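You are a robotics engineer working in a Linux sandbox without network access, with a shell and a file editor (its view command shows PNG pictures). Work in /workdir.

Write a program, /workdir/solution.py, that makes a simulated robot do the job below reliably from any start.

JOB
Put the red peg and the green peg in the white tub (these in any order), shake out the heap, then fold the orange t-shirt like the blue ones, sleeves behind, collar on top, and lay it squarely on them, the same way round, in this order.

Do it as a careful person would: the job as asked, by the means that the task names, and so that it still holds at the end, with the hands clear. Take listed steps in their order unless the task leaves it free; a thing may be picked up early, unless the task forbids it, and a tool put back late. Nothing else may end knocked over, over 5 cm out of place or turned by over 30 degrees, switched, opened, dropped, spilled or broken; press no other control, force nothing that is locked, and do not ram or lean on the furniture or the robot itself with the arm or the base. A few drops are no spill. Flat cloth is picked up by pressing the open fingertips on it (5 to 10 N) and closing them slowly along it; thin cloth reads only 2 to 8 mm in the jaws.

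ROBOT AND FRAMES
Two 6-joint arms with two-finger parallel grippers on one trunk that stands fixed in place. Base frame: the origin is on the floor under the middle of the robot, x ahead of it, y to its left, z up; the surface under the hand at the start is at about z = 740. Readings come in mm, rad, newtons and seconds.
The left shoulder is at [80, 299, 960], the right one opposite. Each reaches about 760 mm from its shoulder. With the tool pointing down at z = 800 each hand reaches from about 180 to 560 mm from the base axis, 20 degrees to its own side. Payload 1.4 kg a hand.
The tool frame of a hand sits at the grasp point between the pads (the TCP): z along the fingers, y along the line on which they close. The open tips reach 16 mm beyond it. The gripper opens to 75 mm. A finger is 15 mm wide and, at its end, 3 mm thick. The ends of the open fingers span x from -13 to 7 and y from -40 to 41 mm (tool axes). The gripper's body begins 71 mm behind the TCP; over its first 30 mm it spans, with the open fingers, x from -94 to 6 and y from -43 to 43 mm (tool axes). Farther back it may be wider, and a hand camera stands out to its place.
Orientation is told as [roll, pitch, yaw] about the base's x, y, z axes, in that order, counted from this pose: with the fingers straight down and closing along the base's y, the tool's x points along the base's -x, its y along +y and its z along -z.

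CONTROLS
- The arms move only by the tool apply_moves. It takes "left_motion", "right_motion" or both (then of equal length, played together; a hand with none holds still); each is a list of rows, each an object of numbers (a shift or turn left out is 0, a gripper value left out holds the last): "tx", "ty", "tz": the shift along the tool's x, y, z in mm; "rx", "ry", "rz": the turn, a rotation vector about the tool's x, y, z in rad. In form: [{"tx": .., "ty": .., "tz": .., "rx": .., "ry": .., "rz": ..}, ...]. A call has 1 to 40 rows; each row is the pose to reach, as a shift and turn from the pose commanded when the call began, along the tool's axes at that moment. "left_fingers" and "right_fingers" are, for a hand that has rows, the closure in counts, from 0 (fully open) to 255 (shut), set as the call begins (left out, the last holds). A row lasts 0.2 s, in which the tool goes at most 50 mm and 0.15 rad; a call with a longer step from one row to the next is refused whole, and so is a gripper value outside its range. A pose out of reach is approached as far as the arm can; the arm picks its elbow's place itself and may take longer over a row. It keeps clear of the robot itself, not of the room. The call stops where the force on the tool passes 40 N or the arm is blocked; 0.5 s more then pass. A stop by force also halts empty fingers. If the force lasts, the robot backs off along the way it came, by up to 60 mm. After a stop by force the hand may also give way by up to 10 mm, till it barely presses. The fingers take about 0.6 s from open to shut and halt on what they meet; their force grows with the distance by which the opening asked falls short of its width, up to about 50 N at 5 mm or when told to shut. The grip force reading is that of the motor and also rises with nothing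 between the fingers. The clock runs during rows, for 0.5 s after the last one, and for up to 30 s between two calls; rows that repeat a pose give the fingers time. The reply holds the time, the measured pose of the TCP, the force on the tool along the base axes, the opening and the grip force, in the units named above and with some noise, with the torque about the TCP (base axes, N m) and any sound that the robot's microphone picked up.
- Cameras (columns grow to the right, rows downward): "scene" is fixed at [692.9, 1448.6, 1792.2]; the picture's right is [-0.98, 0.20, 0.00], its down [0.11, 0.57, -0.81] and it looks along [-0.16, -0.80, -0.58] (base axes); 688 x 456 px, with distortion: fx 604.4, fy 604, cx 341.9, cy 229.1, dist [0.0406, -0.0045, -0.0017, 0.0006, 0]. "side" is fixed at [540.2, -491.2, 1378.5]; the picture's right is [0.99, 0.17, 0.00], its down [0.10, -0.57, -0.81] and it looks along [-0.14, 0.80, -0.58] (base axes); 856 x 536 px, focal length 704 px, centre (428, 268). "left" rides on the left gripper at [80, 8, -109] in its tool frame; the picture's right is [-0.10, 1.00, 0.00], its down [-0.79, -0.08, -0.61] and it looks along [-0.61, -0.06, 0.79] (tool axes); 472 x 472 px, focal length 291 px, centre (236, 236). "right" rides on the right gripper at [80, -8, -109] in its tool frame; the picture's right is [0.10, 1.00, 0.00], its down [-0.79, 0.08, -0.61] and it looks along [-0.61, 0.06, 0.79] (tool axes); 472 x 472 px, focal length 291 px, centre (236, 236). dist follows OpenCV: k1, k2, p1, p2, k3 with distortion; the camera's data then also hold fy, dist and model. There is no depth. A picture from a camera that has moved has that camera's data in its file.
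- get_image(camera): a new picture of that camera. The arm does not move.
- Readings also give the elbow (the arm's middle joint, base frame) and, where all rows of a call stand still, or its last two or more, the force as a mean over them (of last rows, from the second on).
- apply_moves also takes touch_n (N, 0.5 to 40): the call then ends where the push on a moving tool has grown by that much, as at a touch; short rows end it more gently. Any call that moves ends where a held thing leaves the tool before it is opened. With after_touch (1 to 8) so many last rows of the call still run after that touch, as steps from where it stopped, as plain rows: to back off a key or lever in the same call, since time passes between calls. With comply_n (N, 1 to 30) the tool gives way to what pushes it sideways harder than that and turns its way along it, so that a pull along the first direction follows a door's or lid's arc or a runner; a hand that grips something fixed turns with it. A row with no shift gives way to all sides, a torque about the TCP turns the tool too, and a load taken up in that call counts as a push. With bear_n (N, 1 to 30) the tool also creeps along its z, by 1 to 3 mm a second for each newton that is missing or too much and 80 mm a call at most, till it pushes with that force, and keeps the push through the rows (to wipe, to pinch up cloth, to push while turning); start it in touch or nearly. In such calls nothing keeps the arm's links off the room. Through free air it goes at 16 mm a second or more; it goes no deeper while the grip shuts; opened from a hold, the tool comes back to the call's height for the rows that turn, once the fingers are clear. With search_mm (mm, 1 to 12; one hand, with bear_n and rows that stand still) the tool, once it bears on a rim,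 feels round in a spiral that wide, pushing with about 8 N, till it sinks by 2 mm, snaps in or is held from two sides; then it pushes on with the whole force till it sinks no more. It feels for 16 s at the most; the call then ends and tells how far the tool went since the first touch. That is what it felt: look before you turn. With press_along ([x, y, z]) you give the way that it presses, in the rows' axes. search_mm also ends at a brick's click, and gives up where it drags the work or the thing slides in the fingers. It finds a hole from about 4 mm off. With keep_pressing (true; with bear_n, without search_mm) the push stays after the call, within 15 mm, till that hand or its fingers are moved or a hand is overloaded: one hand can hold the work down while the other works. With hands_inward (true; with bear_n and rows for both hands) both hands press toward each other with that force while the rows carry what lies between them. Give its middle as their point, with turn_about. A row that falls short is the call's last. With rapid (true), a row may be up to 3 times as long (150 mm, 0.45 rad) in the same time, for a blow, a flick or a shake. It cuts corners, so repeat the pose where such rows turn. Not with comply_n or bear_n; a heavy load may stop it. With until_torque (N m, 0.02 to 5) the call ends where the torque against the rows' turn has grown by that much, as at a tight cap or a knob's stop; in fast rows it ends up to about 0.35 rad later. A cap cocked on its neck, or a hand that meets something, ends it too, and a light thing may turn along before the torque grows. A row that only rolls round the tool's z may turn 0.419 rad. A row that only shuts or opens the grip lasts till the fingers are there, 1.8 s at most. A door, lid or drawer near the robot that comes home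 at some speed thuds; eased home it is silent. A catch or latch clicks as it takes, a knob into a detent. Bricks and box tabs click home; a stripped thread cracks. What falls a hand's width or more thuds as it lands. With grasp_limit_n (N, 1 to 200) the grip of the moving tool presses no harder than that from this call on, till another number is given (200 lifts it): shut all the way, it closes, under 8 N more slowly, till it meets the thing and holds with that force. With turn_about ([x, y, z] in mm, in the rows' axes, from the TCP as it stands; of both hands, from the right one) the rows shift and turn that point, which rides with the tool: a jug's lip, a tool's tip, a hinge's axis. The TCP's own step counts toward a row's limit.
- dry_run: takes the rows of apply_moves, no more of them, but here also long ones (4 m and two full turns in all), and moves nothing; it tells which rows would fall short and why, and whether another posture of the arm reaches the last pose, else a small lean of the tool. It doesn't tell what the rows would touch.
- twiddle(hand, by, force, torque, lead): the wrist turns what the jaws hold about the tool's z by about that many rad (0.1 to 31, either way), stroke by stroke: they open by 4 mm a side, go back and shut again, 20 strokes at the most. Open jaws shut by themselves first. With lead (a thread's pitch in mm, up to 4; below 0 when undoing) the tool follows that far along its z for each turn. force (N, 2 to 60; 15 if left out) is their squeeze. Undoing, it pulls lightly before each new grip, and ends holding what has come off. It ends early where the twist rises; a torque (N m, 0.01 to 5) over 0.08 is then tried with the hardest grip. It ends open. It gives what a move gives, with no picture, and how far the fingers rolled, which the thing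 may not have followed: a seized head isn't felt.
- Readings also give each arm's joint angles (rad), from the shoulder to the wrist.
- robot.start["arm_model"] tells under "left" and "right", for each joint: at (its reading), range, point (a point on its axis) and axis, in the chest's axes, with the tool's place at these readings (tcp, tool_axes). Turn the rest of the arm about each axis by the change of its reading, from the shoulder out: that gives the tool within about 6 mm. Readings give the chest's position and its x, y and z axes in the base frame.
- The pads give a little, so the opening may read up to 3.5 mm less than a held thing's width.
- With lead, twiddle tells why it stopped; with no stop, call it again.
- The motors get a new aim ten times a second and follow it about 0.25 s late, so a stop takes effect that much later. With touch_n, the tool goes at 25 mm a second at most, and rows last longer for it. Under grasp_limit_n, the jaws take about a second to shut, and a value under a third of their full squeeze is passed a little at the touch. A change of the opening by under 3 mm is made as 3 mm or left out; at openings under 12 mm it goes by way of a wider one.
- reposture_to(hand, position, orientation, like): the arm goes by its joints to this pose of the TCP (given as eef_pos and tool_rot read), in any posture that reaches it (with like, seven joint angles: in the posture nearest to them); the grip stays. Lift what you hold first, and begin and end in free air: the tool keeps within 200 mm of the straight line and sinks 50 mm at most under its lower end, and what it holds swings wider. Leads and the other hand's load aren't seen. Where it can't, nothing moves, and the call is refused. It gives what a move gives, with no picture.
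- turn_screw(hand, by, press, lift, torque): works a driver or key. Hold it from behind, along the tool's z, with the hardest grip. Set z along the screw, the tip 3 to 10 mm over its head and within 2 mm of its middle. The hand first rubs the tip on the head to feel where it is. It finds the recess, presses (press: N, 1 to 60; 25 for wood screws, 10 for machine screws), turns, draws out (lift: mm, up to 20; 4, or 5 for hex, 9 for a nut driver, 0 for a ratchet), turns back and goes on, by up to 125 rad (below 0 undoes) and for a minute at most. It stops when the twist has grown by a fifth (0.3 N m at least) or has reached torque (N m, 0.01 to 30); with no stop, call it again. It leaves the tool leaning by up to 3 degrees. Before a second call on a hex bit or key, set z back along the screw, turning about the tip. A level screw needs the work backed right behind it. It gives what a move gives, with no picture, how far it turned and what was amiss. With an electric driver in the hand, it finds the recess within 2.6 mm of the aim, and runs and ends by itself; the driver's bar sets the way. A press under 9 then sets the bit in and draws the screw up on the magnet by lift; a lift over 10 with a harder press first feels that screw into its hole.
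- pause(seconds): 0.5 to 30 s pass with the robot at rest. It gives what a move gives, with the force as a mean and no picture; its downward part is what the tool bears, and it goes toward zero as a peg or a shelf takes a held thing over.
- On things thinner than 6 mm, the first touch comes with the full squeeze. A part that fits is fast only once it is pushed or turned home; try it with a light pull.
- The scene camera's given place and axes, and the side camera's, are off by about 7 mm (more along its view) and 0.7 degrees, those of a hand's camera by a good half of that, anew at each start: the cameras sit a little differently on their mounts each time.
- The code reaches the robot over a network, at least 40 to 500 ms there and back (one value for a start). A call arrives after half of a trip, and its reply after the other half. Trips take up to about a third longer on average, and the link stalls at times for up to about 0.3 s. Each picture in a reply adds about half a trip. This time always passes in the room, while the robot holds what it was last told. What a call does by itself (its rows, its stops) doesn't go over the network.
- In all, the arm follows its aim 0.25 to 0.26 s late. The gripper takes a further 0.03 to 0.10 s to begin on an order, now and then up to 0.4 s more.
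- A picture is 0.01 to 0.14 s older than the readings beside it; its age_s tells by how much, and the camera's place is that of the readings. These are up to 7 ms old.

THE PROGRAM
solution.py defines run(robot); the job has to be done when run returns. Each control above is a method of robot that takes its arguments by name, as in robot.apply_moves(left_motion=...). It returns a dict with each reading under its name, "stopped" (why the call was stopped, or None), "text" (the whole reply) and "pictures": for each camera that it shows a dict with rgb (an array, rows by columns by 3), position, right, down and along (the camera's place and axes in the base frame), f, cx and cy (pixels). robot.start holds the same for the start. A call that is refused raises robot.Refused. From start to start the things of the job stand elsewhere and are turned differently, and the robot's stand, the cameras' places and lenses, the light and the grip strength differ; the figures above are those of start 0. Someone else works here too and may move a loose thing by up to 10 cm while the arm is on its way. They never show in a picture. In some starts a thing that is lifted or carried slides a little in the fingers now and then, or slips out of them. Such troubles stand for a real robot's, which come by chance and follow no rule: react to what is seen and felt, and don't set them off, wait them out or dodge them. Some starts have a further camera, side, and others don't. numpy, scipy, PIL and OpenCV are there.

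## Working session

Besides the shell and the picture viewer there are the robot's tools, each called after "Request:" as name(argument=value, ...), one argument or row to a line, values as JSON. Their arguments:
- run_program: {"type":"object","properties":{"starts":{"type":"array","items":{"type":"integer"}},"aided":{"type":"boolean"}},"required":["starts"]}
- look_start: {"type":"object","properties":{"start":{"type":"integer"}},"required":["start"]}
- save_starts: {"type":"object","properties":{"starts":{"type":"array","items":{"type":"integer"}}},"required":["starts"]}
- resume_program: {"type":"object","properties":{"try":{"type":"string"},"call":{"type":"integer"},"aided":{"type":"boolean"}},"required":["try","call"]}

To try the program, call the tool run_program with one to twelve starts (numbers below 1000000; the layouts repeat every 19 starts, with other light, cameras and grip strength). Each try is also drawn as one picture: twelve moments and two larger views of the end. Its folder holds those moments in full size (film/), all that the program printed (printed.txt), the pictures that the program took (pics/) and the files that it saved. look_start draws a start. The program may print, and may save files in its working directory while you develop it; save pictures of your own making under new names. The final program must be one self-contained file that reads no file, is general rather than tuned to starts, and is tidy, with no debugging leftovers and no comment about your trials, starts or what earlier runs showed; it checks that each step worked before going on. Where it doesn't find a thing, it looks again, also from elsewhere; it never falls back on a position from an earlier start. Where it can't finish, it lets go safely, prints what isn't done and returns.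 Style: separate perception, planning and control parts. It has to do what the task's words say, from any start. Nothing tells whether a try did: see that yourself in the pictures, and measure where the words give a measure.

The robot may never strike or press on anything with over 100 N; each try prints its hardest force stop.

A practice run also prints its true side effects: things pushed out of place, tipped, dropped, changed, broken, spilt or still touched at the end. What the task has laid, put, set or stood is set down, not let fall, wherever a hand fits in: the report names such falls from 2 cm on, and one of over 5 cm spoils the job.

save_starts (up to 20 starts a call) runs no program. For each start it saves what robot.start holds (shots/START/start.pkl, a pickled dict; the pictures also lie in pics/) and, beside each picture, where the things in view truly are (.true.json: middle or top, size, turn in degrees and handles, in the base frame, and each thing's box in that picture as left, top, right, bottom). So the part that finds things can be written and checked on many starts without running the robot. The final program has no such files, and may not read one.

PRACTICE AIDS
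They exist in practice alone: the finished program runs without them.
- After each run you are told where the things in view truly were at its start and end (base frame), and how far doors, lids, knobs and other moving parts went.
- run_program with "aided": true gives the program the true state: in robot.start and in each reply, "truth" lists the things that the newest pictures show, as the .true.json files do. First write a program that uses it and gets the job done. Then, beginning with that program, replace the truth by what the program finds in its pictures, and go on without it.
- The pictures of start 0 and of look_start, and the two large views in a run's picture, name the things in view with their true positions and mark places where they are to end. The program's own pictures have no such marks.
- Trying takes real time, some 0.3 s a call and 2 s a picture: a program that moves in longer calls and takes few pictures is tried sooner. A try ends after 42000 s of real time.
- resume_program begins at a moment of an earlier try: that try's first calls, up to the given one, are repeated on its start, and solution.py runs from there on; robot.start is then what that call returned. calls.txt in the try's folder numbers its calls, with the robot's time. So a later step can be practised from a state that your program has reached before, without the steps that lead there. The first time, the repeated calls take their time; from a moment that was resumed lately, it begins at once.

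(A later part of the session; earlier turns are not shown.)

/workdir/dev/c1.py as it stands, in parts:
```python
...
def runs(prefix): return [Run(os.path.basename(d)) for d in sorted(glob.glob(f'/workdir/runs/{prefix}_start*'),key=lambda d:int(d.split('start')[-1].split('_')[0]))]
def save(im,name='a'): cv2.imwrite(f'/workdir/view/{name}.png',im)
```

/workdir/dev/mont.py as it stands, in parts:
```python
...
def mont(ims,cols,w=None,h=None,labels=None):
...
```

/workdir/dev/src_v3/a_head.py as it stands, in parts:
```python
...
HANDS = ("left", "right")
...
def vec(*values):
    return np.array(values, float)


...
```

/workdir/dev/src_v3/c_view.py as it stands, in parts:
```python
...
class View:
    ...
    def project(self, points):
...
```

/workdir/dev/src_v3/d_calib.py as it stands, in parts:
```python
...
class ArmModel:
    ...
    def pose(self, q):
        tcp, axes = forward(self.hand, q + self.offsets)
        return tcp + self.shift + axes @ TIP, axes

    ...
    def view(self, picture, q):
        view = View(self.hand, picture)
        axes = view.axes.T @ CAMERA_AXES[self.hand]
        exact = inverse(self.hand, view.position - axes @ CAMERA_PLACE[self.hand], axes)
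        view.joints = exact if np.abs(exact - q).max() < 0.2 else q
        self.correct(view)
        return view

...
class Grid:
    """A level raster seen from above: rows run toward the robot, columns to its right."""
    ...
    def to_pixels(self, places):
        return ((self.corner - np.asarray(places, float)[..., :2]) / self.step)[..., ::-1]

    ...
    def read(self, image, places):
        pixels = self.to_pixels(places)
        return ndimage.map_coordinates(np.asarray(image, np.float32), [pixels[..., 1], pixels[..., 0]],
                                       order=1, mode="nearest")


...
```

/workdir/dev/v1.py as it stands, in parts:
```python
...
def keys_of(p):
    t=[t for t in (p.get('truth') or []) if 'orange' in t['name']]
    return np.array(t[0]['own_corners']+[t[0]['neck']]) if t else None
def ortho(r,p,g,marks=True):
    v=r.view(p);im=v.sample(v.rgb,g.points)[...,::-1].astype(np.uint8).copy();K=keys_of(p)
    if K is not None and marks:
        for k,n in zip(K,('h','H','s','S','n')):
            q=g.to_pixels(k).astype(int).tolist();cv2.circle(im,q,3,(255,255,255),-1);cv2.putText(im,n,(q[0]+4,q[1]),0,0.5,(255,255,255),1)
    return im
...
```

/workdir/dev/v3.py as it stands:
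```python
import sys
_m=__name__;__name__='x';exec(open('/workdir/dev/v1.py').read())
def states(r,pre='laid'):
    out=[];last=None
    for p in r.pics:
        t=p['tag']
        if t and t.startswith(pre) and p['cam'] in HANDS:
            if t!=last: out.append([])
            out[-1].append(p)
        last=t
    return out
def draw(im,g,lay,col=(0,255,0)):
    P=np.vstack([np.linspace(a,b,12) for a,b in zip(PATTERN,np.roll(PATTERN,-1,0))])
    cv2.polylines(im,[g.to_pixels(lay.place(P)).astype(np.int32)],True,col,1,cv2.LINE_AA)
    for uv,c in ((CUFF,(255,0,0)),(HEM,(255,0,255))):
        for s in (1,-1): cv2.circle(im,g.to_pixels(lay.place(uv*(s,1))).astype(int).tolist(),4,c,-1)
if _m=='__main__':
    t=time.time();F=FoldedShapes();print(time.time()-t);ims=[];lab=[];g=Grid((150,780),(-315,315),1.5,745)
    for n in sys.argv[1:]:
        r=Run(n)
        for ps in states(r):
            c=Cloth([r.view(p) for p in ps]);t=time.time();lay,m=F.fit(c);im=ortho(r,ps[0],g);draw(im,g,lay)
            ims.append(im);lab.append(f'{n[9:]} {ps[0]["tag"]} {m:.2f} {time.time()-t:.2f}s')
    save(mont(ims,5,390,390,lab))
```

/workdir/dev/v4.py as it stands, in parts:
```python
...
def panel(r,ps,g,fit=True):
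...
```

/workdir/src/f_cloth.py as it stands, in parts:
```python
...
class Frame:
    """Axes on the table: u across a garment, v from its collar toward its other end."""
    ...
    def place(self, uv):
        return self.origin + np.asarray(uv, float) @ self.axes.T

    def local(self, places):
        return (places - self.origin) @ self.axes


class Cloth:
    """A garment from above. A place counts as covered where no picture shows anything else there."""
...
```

Request:
run_program(
  starts=[36,37,38,39,40,41,42,43,44,45,46,47],
  aided=true,
)

```text
start 36: the program ran to its end; ended at 183 s after 106 calls; force stops 0; side effects: none; picture: runs/016_start36/film.png
truly, at the start (base frame, mm): red peg middle [485.0, 289.0, 748.0], turned -94.0 degrees; peg tub top [541.0, 414.0, 744.0], turned -93.0 degrees; green peg middle [537.0, 273.0, 748.0], turned -102.0 degrees; orange t-shirt middle [588.0, -9.0, 767.0], its own corners (two of the hem, then the upper outer ends) [[572.0, 22.0, 745.0], [567.0, -5.0, 741.0], [499.0, -69.0, 741.0], [684.0, 14.0, 742.0]], the middle of its top edge [600.0, -54.0, 743.0], 22% lying open; white tub middle [541.0, 414.0, 763.0], turned -93.0 degrees; folded blue t-shirt middle [460.0, -374.0, 771.0], turned -90.0 degrees
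truly, at the end (base frame, mm): red peg middle [530.0, 432.0, 752.0], turned -162.0 degrees; peg tub top [537.0, 415.0, 744.0], turned -94.0 degrees; green peg middle [536.0, 401.0, 752.0], turned -168.0 degrees; orange t-shirt middle [455.0, -371.0, 794.0], its own corners (two of the hem, then the upper outer ends) [[549.0, -257.0, 755.0], [532.0, -432.0, 791.0], [488.0, -368.0, 797.0], [541.0, -332.0, 786.0]], the middle of its top edge [559.0, -390.0, 784.0], 31% lying open; folded blue t-shirt middle [460.0, -374.0, 771.0], turned -90.0 degrees; folded blue t-shirt middle [470.0, -382.0, 750.0], turned -92.0 degrees

start 37: the program ran to its end; ended at 189 s after 104 calls; force stops 0; side effects: none; picture: runs/016_start37/film.png
truly, at the start (base frame, mm): red peg middle [488.0, 308.0, 748.0], turned -76.0 degrees; peg tub top [492.0, 474.0, 744.0], turned -82.0 degrees; green peg middle [565.0, 319.0, 748.0], turned -105.0 degrees; orange t-shirt middle [582.0, 39.0, 767.0], its own corners (two of the hem, then the upper outer ends) [[598.0, 8.0, 745.0], [603.0, 35.0, 741.0], [671.0, 99.0, 741.0], [486.0, 16.0, 742.0]], the middle of its top edge [570.0, 84.0, 743.0], 22% lying open; white tub middle [492.0, 474.0, 763.0], turned -82.0 degrees
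truly, at the end (base frame, mm): red peg middle [483.0, 495.0, 752.0], turned 27.0 degrees; peg tub top [497.0, 477.0, 744.0], turned -81.0 degrees; green peg middle [501.0, 464.0, 752.0], turned 23.0 degrees; orange t-shirt middle [456.0, -328.0, 798.0], its own corners (two of the hem, then the upper outer ends) [[548.0, -304.0, 801.0], [530.0, -369.0, 794.0], [511.0, -305.0, 799.0], [534.0, -301.0, 805.0]], the middle of its top edge [555.0, -359.0, 783.0], 27% lying open; folded blue t-shirt middle [460.0, -350.0, 771.0], turned -111.0 degrees; folded blue t-shirt middle [466.0, -358.0, 750.0], turned -113.0 degrees

start 38: the program ran to its end; ended at 184 s after 102 calls; force stops 0; side effects: child tee is still touched; picture: runs/016_start38/film.png
truly, at the start (base frame, mm): red peg middle [489.0, 261.0, 748.0], turned -97.0 degrees; peg tub top [537.0, 406.0, 744.0], turned -81.0 degrees; green peg middle [546.0, 273.0, 748.0], turned -96.0 degrees; orange t-shirt middle [582.0, -11.0, 767.0], its own corners (two of the hem, then the upper outer ends) [[598.0, -42.0, 745.0], [603.0, -15.0, 741.0], [671.0, 49.0, 741.0], [486.0, -34.0, 742.0]], the middle of its top edge [570.0, 34.0, 743.0], 22% lying open; white tub middle [537.0, 406.0, 763.0], turned -81.0 degrees
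truly, at the end (base frame, mm): red peg middle [535.0, 429.0, 752.0], turned -163.0 degrees; peg tub top [537.0, 406.0, 744.0], turned -81.0 degrees; green peg middle [534.0, 395.0, 752.0], turned 9.0 degrees; orange t-shirt middle [498.0, -395.0, 797.0], its own corners (two of the hem, then the upper outer ends) [[560.0, -316.0, 788.0], [613.0, -449.0, 775.0], [550.0, -366.0, 788.0], [552.0, -391.0, 800.0]], the middle of its top edge [584.0, -326.0, 783.0], 28% lying open; folded blue t-shirt middle [508.0, -384.0, 771.0], turned -63.0 degrees; folded blue t-shirt middle [521.0, -389.0, 750.0], turned -66.0 degrees
EXC

start 39: the program ran to its end; ended at 210 s after 115 calls; force stops 0; side effects: none; picture: runs/016_start39/film.png
truly, at the start (base frame, mm): red peg middle [465.0, 284.0, 748.0], turned -111.0 degrees; peg tub top [515.0, 426.0, 744.0], turned -75.0 degrees; green peg middle [572.0, 292.0, 748.0], turned -123.0 degrees; orange t-shirt middle [598.0, -9.0, 769.0], its own corners (two of the hem, then the upper outer ends) [[635.0, -25.0, 741.0], [584.0, -28.0, 741.0], [483.0, -28.0, 741.0], [639.0, 50.0, 741.0]], the middle of its top edge [576.0, -17.0, 789.0], 20% lying open; white tub middle [515.0, 426.0, 763.0], turned -75.0 degrees
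truly, at the end (base frame, mm): red peg middle [511.0, 449.0, 752.0], turned -159.0 degrees; peg tub top [519.0, 433.0, 744.0], turned -70.0 degrees; green peg middle [525.0, 419.0, 752.0], turned -160.0 degrees; orange t-shirt middle [460.0, -326.0, 784.0], its own corners (two of the hem, then the upper outer ends) [[590.0, -285.0, 742.0], [521.0, -397.0, 799.0], [512.0, -349.0, 798.0], [551.0, -290.0, 754.0]], the middle of its top edge [549.0, -379.0, 786.0], 29% lying open; folded blue t-shirt middle [500.0, -391.0, 771.0], turned -112.0 degrees; folded blue t-shirt middle [505.0, -398.0, 750.0], turned -115.0 degrees

start 40: the program ran to its end; ended at 212 s after 113 calls; force stops 0; side effects: none; picture: runs/016_start40/film.png
truly, at the start (base frame, mm): red peg middle [479.0, 268.0, 748.0], turned -103.0 degrees; peg tub top [539.0, 408.0, 744.0], turned -84.0 degrees; green peg middle [537.0, 265.0, 748.0], turned -89.0 degrees; orange t-shirt middle [572.0, -11.0, 769.0], its own corners (two of the hem, then the upper outer ends) [[535.0, 5.0, 741.0], [586.0, 8.0, 741.0], [687.0, 8.0, 741.0], [531.0, -70.0, 741.0]], the middle of its top edge [594.0, -3.0, 789.0], 20% lying open; white tub middle [539.0, 408.0, 763.0], turned -84.0 degrees
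truly, at the end (base frame, mm): red peg middle [534.0, 428.0, 752.0], turned -166.0 degrees; peg tub top [538.0, 408.0, 744.0], turned -84.0 degrees; green peg middle [539.0, 398.0, 752.0], turned -168.0 degrees; orange t-shirt middle [440.0, 44.0, 749.0], its own corners (two of the hem, then the upper outer ends) [[512.0, 221.0, 742.0], [351.0, 223.0, 742.0], [229.0, -40.0, 741.0], [687.0, 18.0, 749.0]], the middle of its top edge [470.0, -87.0, 742.0], 70% lying open
EXC

start 41: the program ran to its end; ended at 205 s after 109 calls; force stops 0; side effects: none; picture: runs/016_start41/film.png
truly, at the start (base frame, mm): red peg middle [504.0, 269.0, 748.0], turned -95.0 degrees; peg tub top [525.0, 423.0, 744.0], turned -68.0 degrees; green peg middle [572.0, 278.0, 748.0], turned -69.0 degrees; orange t-shirt middle [572.0, -1.0, 770.0], its own corners (two of the hem, then the upper outer ends) [[580.0, -72.0, 742.0], [574.0, -17.0, 741.0], [674.0, 35.0, 741.0], [497.0, -61.0, 741.0]], the middle of its top edge [599.0, 84.0, 745.0], 20% lying open; white tub middle [525.0, 423.0, 763.0], turned -68.0 degrees
truly, at the end (base frame, mm): red peg middle [523.0, 451.0, 752.0], turned -155.0 degrees; peg tub top [528.0, 428.0, 744.0], turned -66.0 degrees; green peg middle [531.0, 417.0, 752.0], turned -166.0 degrees; orange t-shirt middle [366.0, -37.0, 747.0], its own corners (two of the hem, then the upper outer ends) [[520.0, 108.0, 742.0], [285.0, 142.0, 763.0], [475.0, -62.0, 744.0], [489.0, -214.0, 743.0]], the middle of its top edge [269.0, -214.0, 742.0], 59% lying open
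EXC

start 42: the program ran to its end; ended at 180 s after 112 calls; force stops 0; side effects: none; picture: runs/016_start42/film.png
truly, at the start (base frame, mm): red peg middle [479.0, 275.0, 748.0], turned -105.0 degrees; peg tub top [507.0, 416.0, 744.0], turned -59.0 degrees; green peg middle [548.0, 275.0, 748.0], turned -57.0 degrees; orange t-shirt middle [598.0, -9.0, 769.0], its own corners (two of the hem, then the upper outer ends) [[635.0, -25.0, 741.0], [584.0, -28.0, 741.0], [483.0, -28.0, 741.0], [639.0, 50.0, 741.0]], the middle of its top edge [576.0, -17.0, 789.0], 20% lying open; white tub middle [507.0, 416.0, 763.0], turned -59.0 degrees
truly, at the end (base frame, mm): red peg middle [504.0, 446.0, 752.0], turned -151.0 degrees; peg tub top [512.0, 426.0, 744.0], turned -55.0 degrees; green peg middle [516.0, 412.0, 752.0], turned 17.0 degrees; orange t-shirt middle [459.0, -346.0, 796.0], its own corners (two of the hem, then the upper outer ends) [[572.0, -306.0, 780.0], [505.0, -406.0, 797.0], [510.0, -320.0, 805.0], [540.0, -365.0, 794.0]], the middle of its top edge [569.0, -358.0, 784.0], 27% lying open; folded blue t-shirt middle [464.0, -374.0, 771.0], turned -103.0 degrees; folded blue t-shirt middle [472.0, -386.0, 750.0], turned -105.0 degrees

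start 43: the program ran to its end; ended at 218 s after 105 calls; force stops 0; side effects: none; picture: runs/016_start43/film.png
truly, at the start (base frame, mm): red peg middle [486.0, 298.0, 748.0], turned -76.0 degrees; peg tub top [520.0, 434.0, 744.0], turned -95.0 degrees; green peg middle [558.0, 270.0, 748.0], turned -116.0 degrees; orange t-shirt middle [588.0, -9.0, 767.0], its own corners (two of the hem, then the upper outer ends) [[572.0, 22.0, 745.0], [567.0, -5.0, 741.0], [499.0, -69.0, 741.0], [684.0, 14.0, 742.0]], the middle of its top edge [600.0, -54.0, 743.0], 22% lying open; white tub middle [520.0, 434.0, 763.0], turned -95.0 degrees
truly, at the end (base frame, mm): red peg middle [509.0, 453.0, 752.0], turned 18.0 degrees; peg tub top [520.0, 434.0, 744.0], turned -95.0 degrees; green peg middle [518.0, 423.0, 752.0], turned 11.0 degrees; orange t-shirt middle [414.0, 25.0, 745.0], its own corners (two of the hem, then the upper outer ends) [[276.0, -206.0, 753.0], [552.0, -188.0, 742.0], [638.0, 139.0, 748.0], [312.0, 136.0, 755.0]], the middle of its top edge [390.0, 223.0, 742.0], 89% lying open
EXC

start 44: the program ran to its end; ended at 168 s after 106 calls; force stops 0; side effects: none; picture: runs/016_start44/film.png
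truly, at the start (base frame, mm): red peg middle [483.0, 269.0, 748.0], turned -86.0 degrees; peg tub top [505.0, 418.0, 744.0], turned -72.0 degrees; green peg middle [539.0, 270.0, 748.0], turned -81.0 degrees; orange t-shirt middle [582.0, -11.0, 767.0], its own corners (two of the hem, then the upper outer ends) [[598.0, -42.0, 745.0], [603.0, -15.0, 741.0], [671.0, 49.0, 741.0], [486.0, -34.0, 742.0]], the middle of its top edge [570.0, 34.0, 743.0], 22% lying open; white tub middle [505.0, 418.0, 763.0], turned -72.0 degrees
truly, at the end (base frame, mm): red peg middle [500.0, 431.0, 752.0], turned 20.0 degrees; peg tub top [513.0, 414.0, 744.0], turned -70.0 degrees; green peg middle [511.0, 400.0, 752.0], turned -173.0 degrees; orange t-shirt middle [447.0, -363.0, 796.0], its own corners (two of the hem, then the upper outer ends) [[539.0, -282.0, 792.0], [568.0, -413.0, 789.0], [493.0, -337.0, 789.0], [512.0, -356.0, 795.0]], the middle of its top edge [548.0, -363.0, 795.0], 27% lying open; folded blue t-shirt middle [466.0, -367.0, 771.0], turned -82.0 degrees; folded blue t-shirt middle [480.0, -369.0, 750.0], turned -85.0 degrees

start 45: the program ran to its end; ended at 237 s after 128 calls; force stops 0; side effects: none; picture: runs/016_start45/film.png
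truly, at the start (base frame, mm): red peg middle [514.0, 251.0, 748.0], turned -89.0 degrees; peg tub top [509.0, 434.0, 744.0], turned -78.0 degrees; green peg middle [578.0, 283.0, 748.0], turned -80.0 degrees; orange t-shirt middle [598.0, -19.0, 770.0], its own corners (two of the hem, then the upper outer ends) [[590.0, 52.0, 742.0], [596.0, -3.0, 741.0], [496.0, -55.0, 741.0], [673.0, 41.0, 741.0]], the middle of its top edge [571.0, -104.0, 745.0], 20% lying open; white tub middle [509.0, 434.0, 763.0], turned -78.0 degrees
truly, at the end (base frame, mm): red peg middle [503.0, 457.0, 752.0], turned 27.0 degrees; peg tub top [517.0, 438.0, 744.0], turned -77.0 degrees; green peg middle [521.0, 428.0, 752.0], turned -165.0 degrees; orange t-shirt middle [483.0, -340.0, 795.0], its own corners (two of the hem, then the upper outer ends) [[607.0, -274.0, 754.0], [552.0, -419.0, 791.0], [545.0, -340.0, 796.0], [551.0, -382.0, 794.0]], the middle of its top edge [586.0, -350.0, 784.0], 27% lying open; folded blue t-shirt middle [493.0, -359.0, 771.0], turned -103.0 degrees; folded blue t-shirt middle [501.0, -371.0, 750.0], turned -106.0 degrees

start 46: the program ran to its end; ended at 215 s after 106 calls; force stops 0; side effects: none; picture: runs/016_start46/film.png
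truly, at the start (base frame, mm): red peg middle [485.0, 281.0, 748.0], turned -87.0 degrees; peg tub top [486.0, 412.0, 744.0], turned -79.0 degrees; green peg middle [562.0, 255.0, 748.0], turned -88.0 degrees; orange t-shirt middle [588.0, -9.0, 767.0], its own corners (two of the hem, then the upper outer ends) [[572.0, 22.0, 745.0], [567.0, -5.0, 741.0], [499.0, -69.0, 741.0], [684.0, 14.0, 742.0]], the middle of its top edge [600.0, -54.0, 743.0], 22% lying open; white tub middle [486.0, 412.0, 763.0], turned -79.0 degrees
truly, at the end (base frame, mm): red peg middle [483.0, 442.0, 752.0], turned 29.0 degrees; peg tub top [498.0, 422.0, 744.0], turned -79.0 degrees; green peg middle [500.0, 413.0, 752.0], turned -169.0 degrees; orange t-shirt middle [467.0, -369.0, 799.0], its own corners (two of the hem, then the upper outer ends) [[534.0, -320.0, 811.0], [559.0, -391.0, 794.0], [535.0, -345.0, 794.0], [529.0, -349.0, 809.0]], the middle of its top edge [565.0, -344.0, 783.0], 27% lying open; folded blue t-shirt middle [481.0, -371.0, 771.0], turned -80.0 degrees; folded blue t-shirt middle [495.0, -370.0, 750.0], turned -83.0 degrees

start 47: the program ran to its end; ended at 204 s after 106 calls; force stops 0; side effects: none; picture: runs/016_start47/film.png
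truly, at the start (base frame, mm): red peg middle [502.0, 278.0, 748.0], turned -82.0 degrees; peg tub top [541.0, 408.0, 744.0], turned -87.0 degrees; green peg middle [585.0, 250.0, 748.0], turned -83.0 degrees; orange t-shirt middle [572.0, -1.0, 770.0], its own corners (two of the hem, then the upper outer ends) [[580.0, -72.0, 742.0], [574.0, -17.0, 741.0], [674.0, 35.0, 741.0], [497.0, -61.0, 741.0]], the middle of its top edge [599.0, 84.0, 745.0], 20% lying open; white tub middle [541.0, 408.0, 763.0], turned -87.0 degrees; folded blue t-shirt middle [479.0, -355.0, 771.0], turned -83.0 degrees
truly, at the end (base frame, mm): red peg middle [529.0, 431.0, 752.0], turned 21.0 degrees; peg tub top [542.0, 411.0, 744.0], turned -86.0 degrees; green peg middle [539.0, 402.0, 752.0], turned -167.0 degrees; orange t-shirt middle [405.0, -24.0, 745.0], its own corners (two of the hem, then the upper outer ends) [[555.0, 185.0, 742.0], [292.0, 221.0, 760.0], [332.0, -133.0, 746.0], [617.0, -149.0, 748.0]], the middle of its top edge [364.0, -219.0, 742.0], 85% lying open
EXC
```

```bash
cd /workdir; cat > dev/sum.py <<'E'
import sys,glob,re
for d in sorted(glob.glob(f'/workdir/runs/{sys.argv[1]}_start*'),key=lambda d:int(d.split('start')[-1])):
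    if sys.argv[2:] and d.split('start')[-1] not in sys.argv[2:]: continue
    o=[];t=''
    for l in open(d+'/notes.txt'):
        m=re.match(r'\[(\d+) (\d+s \d+m)\] (.*)',l)
        if not m:
            if re.match(r'\S*(Error|Trouble)',l): o.append(l.strip()[-70:])
            continue
        n,t,s=m.groups()
        if re.match(r'\{|red in|green in|lane|  pinched|lay \{|Traceback',s): continue
        s=re.sub(r'S(\d+) Cloth\((\d+)( sun)?\).*',lambda m:f'S{m[1]}@{n}:{m[2]}{"*" if m[3] else ""}',s)
        s=re.sub(r' Cloth\([^)]*\)','',s);s=re.sub(r'lay_again Lay\(.*\] (-?\d+) m(.*)\)',r'L(\1 \2)',s).replace('shake_out','SH');s=re.sub(r'\.(?=[ \]])','',re.sub(r' +',' ',s)).replace('; the commanded pose is now the measured one','').replace('hand out of reach, approached as far as the arm can','oor')
        o.append(s[:110])
    print(d.split('start')[-1],t,' '.join(o))
E
python3 dev/sum.py 016; cat > dev/v7.py <<'E'
import sys
_m7=__name__;__name__='x';exec(open('/workdir/dev/v4.py').read())
def crop(r,p,pt,mm):
    v=r.view(p);R=int(min(mm*v.focal[0]/np.linalg.norm(pt-v.position),220));u,w=np.clip(v.project(pt).astype(int),R,np.array(v.rgb.shape[1::-1])-R);return v.rgb[max(w-R,0):w+R,max(u-R,0):u+R,::-1]
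def true_pile(r):
    for p in r.pics[::-1]:
        for t in p['truth'] or []:
            if 'blue' in t['name'] and t['centre'][2]>760: return t
def endpic(r,p,R=170):
    t=true_pile(r);m=t['centre'];g=Grid((m[0]-R,m[0]+R),(m[1]-R+15,m[1]+R+15),1,790);im=ortho(r,p,g,False)
    f=Frame(vec(*m[:2]),np.radians([v for k,v in t.items() if 'turn' in k or 'yaw' in k][0]));cv2.polylines(im,[g.to_pixels(f.place(np.array([(1,1),(1,-1),(-1,-1),(-1,1)])*(94.5,114.5))).astype(np.int32)],1,(0,255,0),1,cv2.LINE_AA)
    return im
def strippic(r,ps):
    c=Cloth([r.view(p) for p in ps]);m=(c.outline.max(0)+c.outline.min(0))/2;R=max(150,np.ptp(c.outline,axis=0).max()/2+15)
    return panel(r,ps,Grid((m[0]-R,m[0]+R),(m[1]-R,m[1]+R),R/165,750),False)[0]
if _m7=='__main__':
  ims=[];lab=[]
  for r in runs(sys.argv[1]):
    if sys.argv[2:] and r.name[9:] not in sys.argv[2:] or 'slant ' not in open(r.dir+'/notes.txt').read(): continue
    ps=states(r,'s')[-1];row=[strippic(r,ps)]
    for p in [p for p in r.pics if p['tag']=='x'+ps[0]['tag'][1:]][2:5]:
        t=(vec(*p['state']['right_eef_pos'])+p['state']['left_eef_pos'])/2;t[2]=max(t[2]-110,780);row.append(crop(r,p,t+(t[2]<800)*vec(80,0,0),170))
    e=[p for p in r.pics if p['tag']=='end']
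    if e: row.append(endpic(r,e[-1]))
    ims+=(row+[row[0]*0]*5)[:5];lab+=[r.name[9:]]+['']*4
  save(mont(ims,5,280,280,lab))
E
python3 dev/v7.py 016 36 37 38 39; cp view/a.png view/b.png; python3 dev/v7.py 016 42 44 45 46
```

```text
36 182s 29m Box([ 446 -376] [172 212] 0 over 2 fill 0.96) S1@59:302* SH S2@71:970 L(-92 0.10) S3@79:1339* tuck_sides Frame([431 160] 179) S4@92:725* stack Box([473 -35] [187 423] 43 over 12 fill 0.92) slant 0.15 short 0 END Box([ 452 -368] [223 220] -6 over 14 fill 0.86)
37 188s 28m Box([ 449 -351] [177 211] -21 over 3 fill 0.95) S1@57:296* SH S2@69:833 L(-154 0.10) S3@77:1342* tuck_sides Frame([402 225] -177) S4@90:713* stack Box([477 -41] [174 433] 31 over 10 fill 0.94) slant 0.42 short 0 END Box([ 457 -329] [185 213] -14 over 10 fill 0.89)
38 184s 30m Box([ 501 -389] [174 212] 27 over 3 fill 0.96) S1@58:302* SH S2@70:811* L(-160 0.08) S3@78:1389* tuck_sides Frame([424 186] 178) S4@91:657* stack Box([470 -37] [161 424] 38 over 8 fill 0.97) slant 0 short 0 STOP stopped in row 5 (right hand): the arm was blocked TROUBLE stack stopped in row 5 (right hand): the arm was blocked 28.4 28.4 lf.pile.collar_heading), 28) hand): the arm was blocked; the commanded pose is now the measured one
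39 209s 32m Box([ 488 -391] [177 210] -25 over 4 fill 0.95) S1@60:270 SH S2@72:817* L(46 0.16) S3@80:1346 L(-2 0.12) S4@88:1329* tuck_sides Frame([ 398 -215] -5) S5@101:687* stack Box([479 41] [164 435] -38 over 8 fill 0.96) slant 0.42 short 60 END Box([ 461 -335] [197 213] -22 over 17 fill 0.88)
40 212s 34m Box([ 453 -403] [172 211] 29 over 3 fill 0.96) S1@60:257 SH S2@72:546 L(120 0.40) S3@80:601 L(-98 0.32) S4@88:452 SH S5@100:575 L(-180 0.26) S6@108:868 L(-18 0.18) <run_path>.Trouble: the t-shirt did not come to lie flat
41 204s 31m Box([ 477 -411] [172 210] 17 over 2 fill 0.96) S1@58:275* SH S2@70:708 L(-80 0.17) S3@78:1133 L(22 0.12) S4@86:1284* L(-8 0.09) S5@94:1358 L(-8 0.10) right oor: row 10 (row 10: joint 4 at its end (1 is at the shoulder); short by 14.0 mm and 0.052 rad) TROUBLE lay a hand did not get to its place 2.9 2.9 put_down S6@104:633* L(82 0.44) <run_path>.Trouble: the t-shirt did not come to lie flat
42 180s 29m Box([ 453 -373] [177 214] -14 over 4 fill 0.95) S1@57:258 SH S2@69:706* L(27 0.18) S3@77:1008 L(-22 0.09) S4@85:1357* tuck_sides Frame([ 382 -201] -3) S5@98:658* stack Box([476 36] [160 423] -38 over 10 fill 0.97) slant 0.42 short 0 END Box([ 459 -346] [189 216] -10 over 10 fill 0.90)
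43 218s 34m Box([ 478 -389] [173 212] 30 over 3 fill 0.96) S1@56:305* SH S2@68:970 L(-100 0.09) S3@76:1161* L(177 0.11) S4@84:1212* L(-174 0.15) S5@92:1082* L(-174 0.13) S6@100:1221 L(180 0.11) <run_path>.Trouble: the t-shirt did not come to lie flat
44 168s 26m Box([ 453 -373] [172 214] 8 over 2 fill 0.96) S1@59:306* SH S2@71:797 L(-150 0.09) S3@79:1336* tuck_sides Frame([374 193] -171) S4@92:680* stack Box([484 -36] [170 423] 38 over 8 fill 0.95) slant 0 short 0 END Box([ 446 -362] [207 209] -2 over 11 fill 0.87)
45 236s 36m Box([ 483 -358] [176 211] -15 over 4 fill 0.96) S1@57:294* SH S2@69:1032 L(-90 0.11) S3@77:1188* L(0 0.13) S4@85:1165* L(-9 0.08) S5@93:1299 L(-6 0.08) S6@101:1311* tuck_sides Frame([ 393 -201] -3) S7@114:680* stack Box([468 33] [164 427] -39 over 12 fill 0.97) slant 0.42 short 0 END Box([ 483 -339] [189 217] -12 over 5 fill 0.89)
46 214s 32m Box([ 471 -374] [174 213] 9 over 3 fill 0.96) S1@59:295* SH S2@71:947 L(-92 0.08) S3@79:1311* tuck_sides Frame([420 163] 179) S4@92:657* stack Box([473 -38] [161 418] 40 over 8 fill 0.98) slant 0.15 short 0 END Box([ 469 -370] [196 219] 5 over 8 fill 0.83)
47 204s 30m Box([ 465 -357] [174 213] 6 over 2 fill 0.96) S1@57:263* SH S2@69:695* L(-59 0.18) S3@77:1119 L(23 0.15) S4@85:967* L(-1 0.27) S5@93:857 L(49 0.08) S6@101:1184* L(-4 0.11) <run_path>.Trouble: the t-shirt did not come to lie flat
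```

View /workdir/view/b.png

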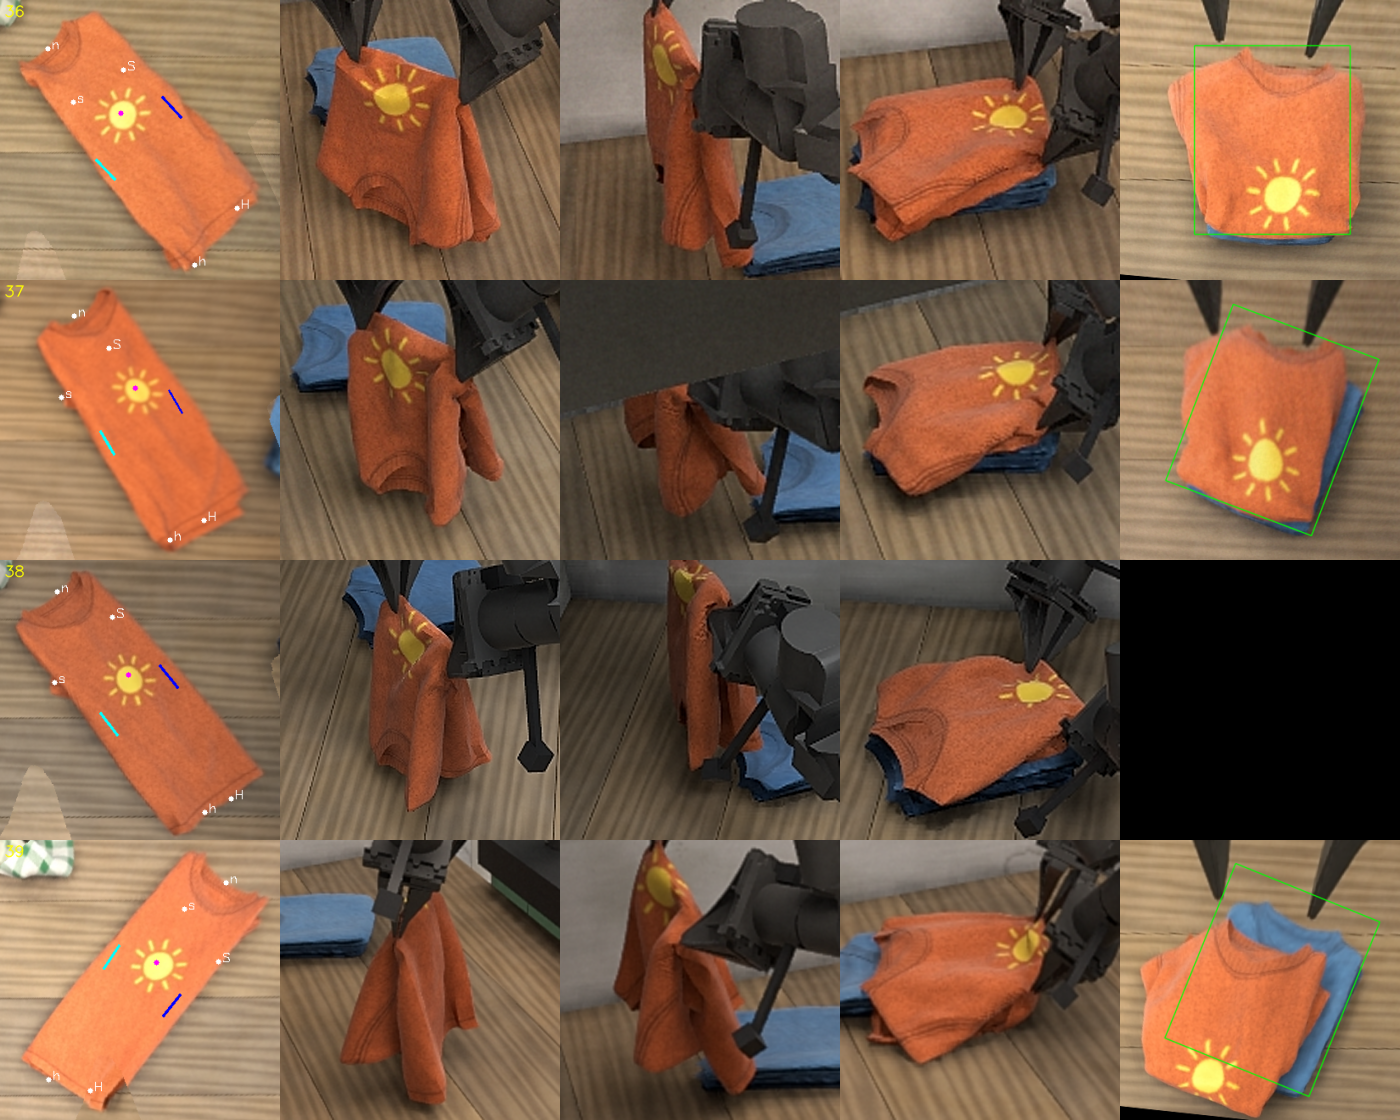

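View /workdir/view/a.png

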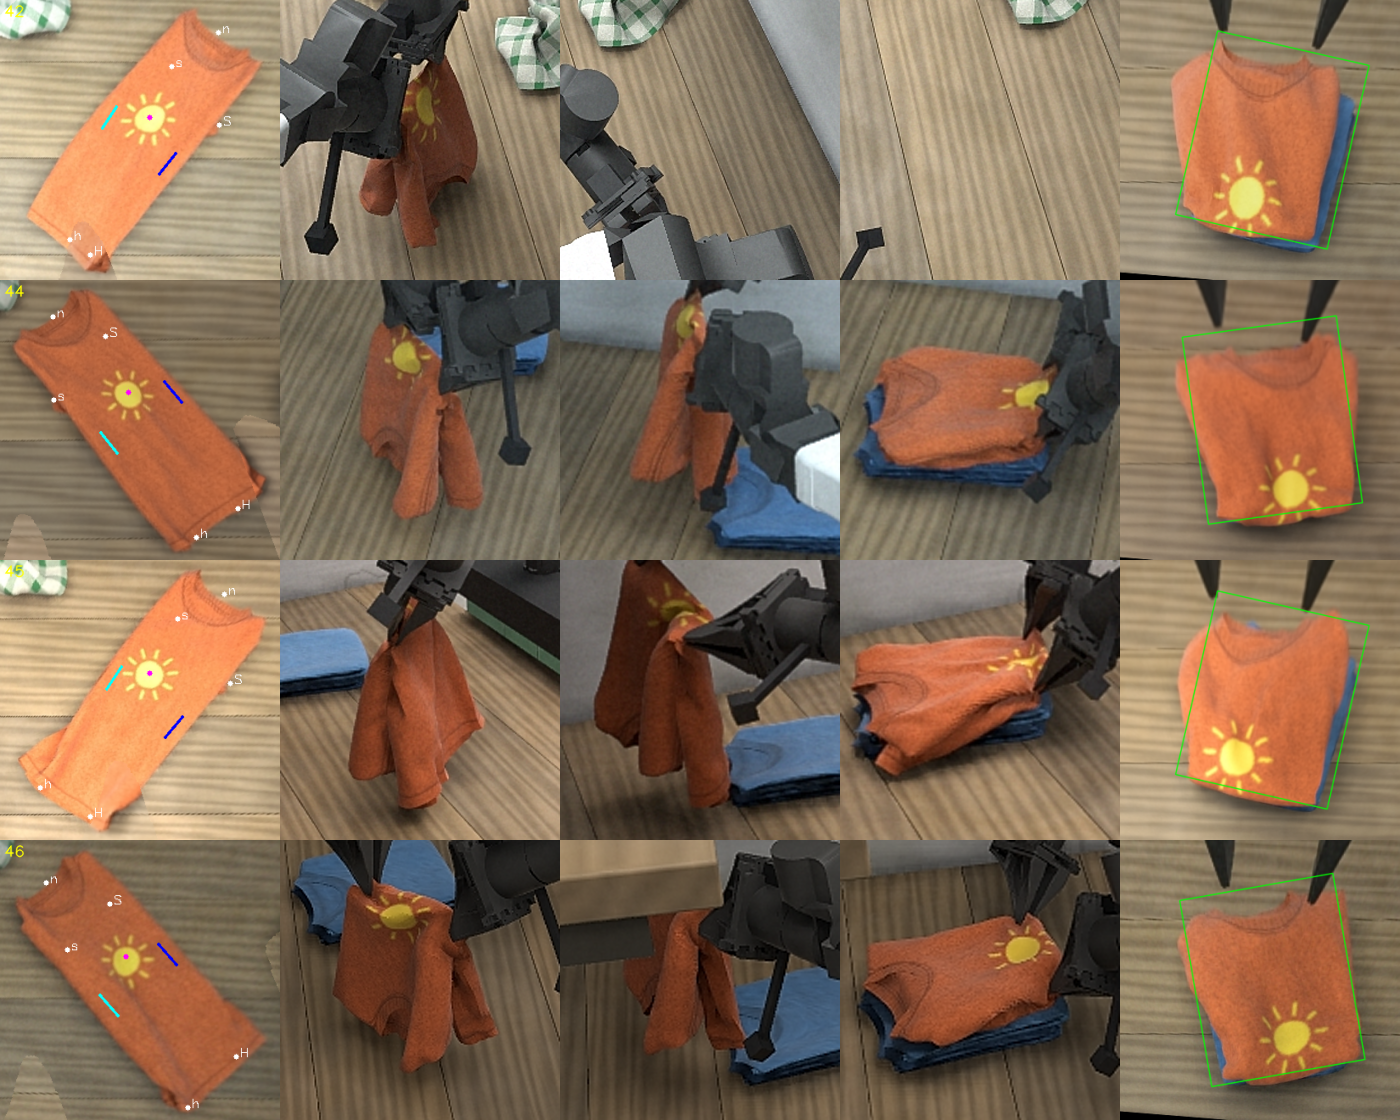

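```bash
cd /workdir && cat > dev/t43.py <<'E'
import sys
__name__='x';exec(open('/workdir/dev/v7.py').read())
def pile_frame(r):
    t=true_pile(r);return Frame(vec(*t['centre'][:2]),np.radians([v for k,v in t.items() if 'turn' in k or 'yaw' in k][0])+np.pi)
def L(f,p): return '%4.0f%5.0f%4.0f'%(*(f.local(vec(*p[:2]))*(1,-1)),p[2]-782)
if sys.argv[0].endswith('t43.py'):
 for r in runs(sys.argv[1]):
    if sys.argv[2:] and r.name[9:] not in sys.argv[2:] or 'slant ' not in open(r.dir+'/notes.txt').read(): continue
    ps=states(r,'s')[-1];f=pile_frame(r);print(r.name,re.findall('slant .*',open(r.dir+'/notes.txt').read()))
    for p in [p for p in r.pics if p['tag']=='x'+ps[0]['tag'][1:]][3:6]:
        K=keys_of(p)
        if K is None: continue
        print(' |'.join(L(f,r.models[h].pose(np.delete(p['state'][h+'_joint angles'],2))[0]) for h in HANDS),'  hem',L(f,K[0]),'|',L(f,K[1]),' neck',L(f,K[4]))
 print([t for t in p['truth'] if 'orange' in t['name']])
E
python3 dev/t43.py 016
```

```text
016_start36 ['slant 0.15 short 0']
 108  129 218 | -37  149 238   hem  128  125  16 |  -43  149  50  neck   10  169  35
  71  -98  27 | -73 -103  20   hem  118   89 -26 |  -58   72  11  neck  -16   98   3
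 577 -147 409 | 178 -154 417   hem  117   89 -27 |  -58   72   9  neck  -16   99   2
016_start37 ['slant 0.42 short 0']
 151  102 202 |  38  149 257   hem   96   99  34 |   38  155  60  neck   65  170  52
  67  -93  20 | -71  -96  23   hem   73   65  20 |    7   71  13  neck   24   91   1
 447 -338 424 |  96 -203 426   hem   74   66  19 |    7   72  12  neck   26   92   1
016_start38 ['slant 0 short 0']
  59  136 212 | -59  139 221   hem   18  134  34 | -101  111  24  neck   17  154  33
  58  -93  24 | -60  -97  18   hem   34   78   7 | -106   64  -5  neck   14   95   1
016_start39 ['slant 0.42 short 60']
 176   57 199 |  70   97 250   hem  130   54 -14 |   56  103  57  neck   70  123  53
 101 -144  14 | -25 -148  26   hem  132   44 -40 |    1   21  20  neck   27   40   6
 477 -404 421 | 113 -258 423   hem  132   44 -40 |    2   22  17  neck   29   41   4
016_start42 ['slant 0.42 short 0']
 145  102 201 |  45  144 249   hem   93  106   9 |   16  136  64  neck   58  162  41
  65  -95  16 | -57  -99  22   hem   91   90  -2 |  -22   46  15  neck   38   98   2
 526 -280 417 | 136 -191 418   hem   91   90  -2 |  -22   47  15  neck   39   99   2
016_start44 ['slant 0 short 0']
  63  132 217 | -67  132 218   hem   58  127  26 |  -33  138   5  neck   17  141  43
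  59  -99  29 | -70 -102  20   hem   74   84  10 |  -61   94   7  neck   -7   82  13
 581  -79 415 | 203 -146 437   hem   74   84  10 |  -60   95   7  neck   -7   82  13
016_start45 ['slant 0.42 short 0']
 143  104 202 |  42  144 243   hem  120  137  -5 |  -12  148  60  neck   64  161  39
  66  -95  23 | -57 -100  22   hem  110   92 -26 |  -46   71  10  neck   28   88   2
 487 -310 433 | 126 -226 428   hem  108   92 -28 |  -45   71   9  neck   30   89   2
016_start46 ['slant 0.15 short 0']
  95  129 212 | -24  149 235   hem   54  129  31 |  -24  156  43  neck   35  180  46
  58  -94  29 | -63  -99  21   hem   39   61  29 |  -33   73  13  neck   11   87   1
 590  -71 423 | 205 -138 418   hem   41   61  29 |  -33   73  12  neck   12   87   1
[{'name': 'orange t-shirt', 'centre': [467.0, -369.0, 799.0], 'corners': [[552.0, -269.0, 795.0], [361.0, -309.0, 798.0], [385.0, -468.0, 801.0], [584.0, -451.0, 800.0]], 'top_z': 824.0, 'own_corners': [[534.0, -320.0, 811.0], [559.0, -391.0, 794.0], [535.0, -345.0, 794.0], [529.0, -349.0, 809.0]], 'lies_open': 0.27, 'neck': [565.0, -344.0, 783.0]}]
```

```bash
cd /workdir && for n in 36 37 38 39 42 44 45 46; do echo $n $(grep pinched runs/016_start$n/notes.txt | tail -2 | grep -o "'w', [0-9.]*" | tr -d "'w,"); done; cat > dev/v8.py <<'E'
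import sys
__name__='x';exec(open('/workdir/dev/t43.py').read())
ims=[];lab=[]
for r in runs(sys.argv[1]):
    if r.name[9:] not in sys.argv[2:]: continue
    ps=states(r,'s')[-1];X=[p for p in r.pics if p['tag']=='x'+ps[0]['tag'][1:]]
    print(r.name,[round(np.linalg.norm(K[0]-K[1])) for K in map(keys_of,[ps[0]]+X) if K is not None],[round(np.linalg.norm(K[2]-K[3])) for K in map(keys_of,[ps[0]]+X) if K is not None],
      [round(np.linalg.norm(np.subtract(*[r.models[h].pose(np.delete(p['state'][h+'_joint angles'],2))[0] for h in HANDS]))) for p in X[:5]])
    for p,R in zip(X[:3],(130,130,140)):
        t=(vec(*p['state']['right_eef_pos'])+p['state']['left_eef_pos'])/2;t[2]=max(t[2]-110,750);ims.append(crop(r,p,t,R));lab.append(r.name[9:])
save(mont(ims,6,300,300,lab))
E
python3 dev/v8.py 016 36 37 38 39 44 45 46
```

```text
36 2.5 2.8 2.5 5.3
37 3.8 3.5 5.4 6.4
38 3.6 3.2 5.8 6.5
39 4.2 3.6 2.8 6.7
42 3.2 3.6 4.2 7.5
44 4.0 3.7 7.1 5.9
45 3.1 3.5 6.6 5.1
46 4.0 4.8 6.8 8.2
016_start36 [115, 116, 126, 180, 176, 181, 179] [96, 96, 99, 43, 58, 64, 65] [145, 150, 144, 147, 145]
016_start37 [66, 68, 80, 93, 84, 67, 68] [115, 115, 115, 50, 28, 23, 24] [135, 143, 136, 134, 138]
016_start38 [47, 47, 51, 87, 122, 141] [136, 136, 137, 62, 64, 30] [123, 128, 121, 119, 118]
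016_start39 [70, 71, 72, 125, 114, 146, 143] [102, 102, 102, 28, 61, 85, 83] [125, 126, 124, 125, 126]
016_start44 [81, 82, 80, 133, 94, 135, 134] [131, 131, 131, 43, 34, 28, 28] [132, 136, 130, 130, 129]
016_start45 [92, 94, 108, 137, 147, 162, 159] [134, 135, 135, 51, 48, 43, 42] [127, 127, 125, 116, 124]
016_start46 [110, 110, 117, 113, 84, 75, 77] [99, 99, 100, 28, 26, 17, 17] [120, 122, 120, 123, 122]
```

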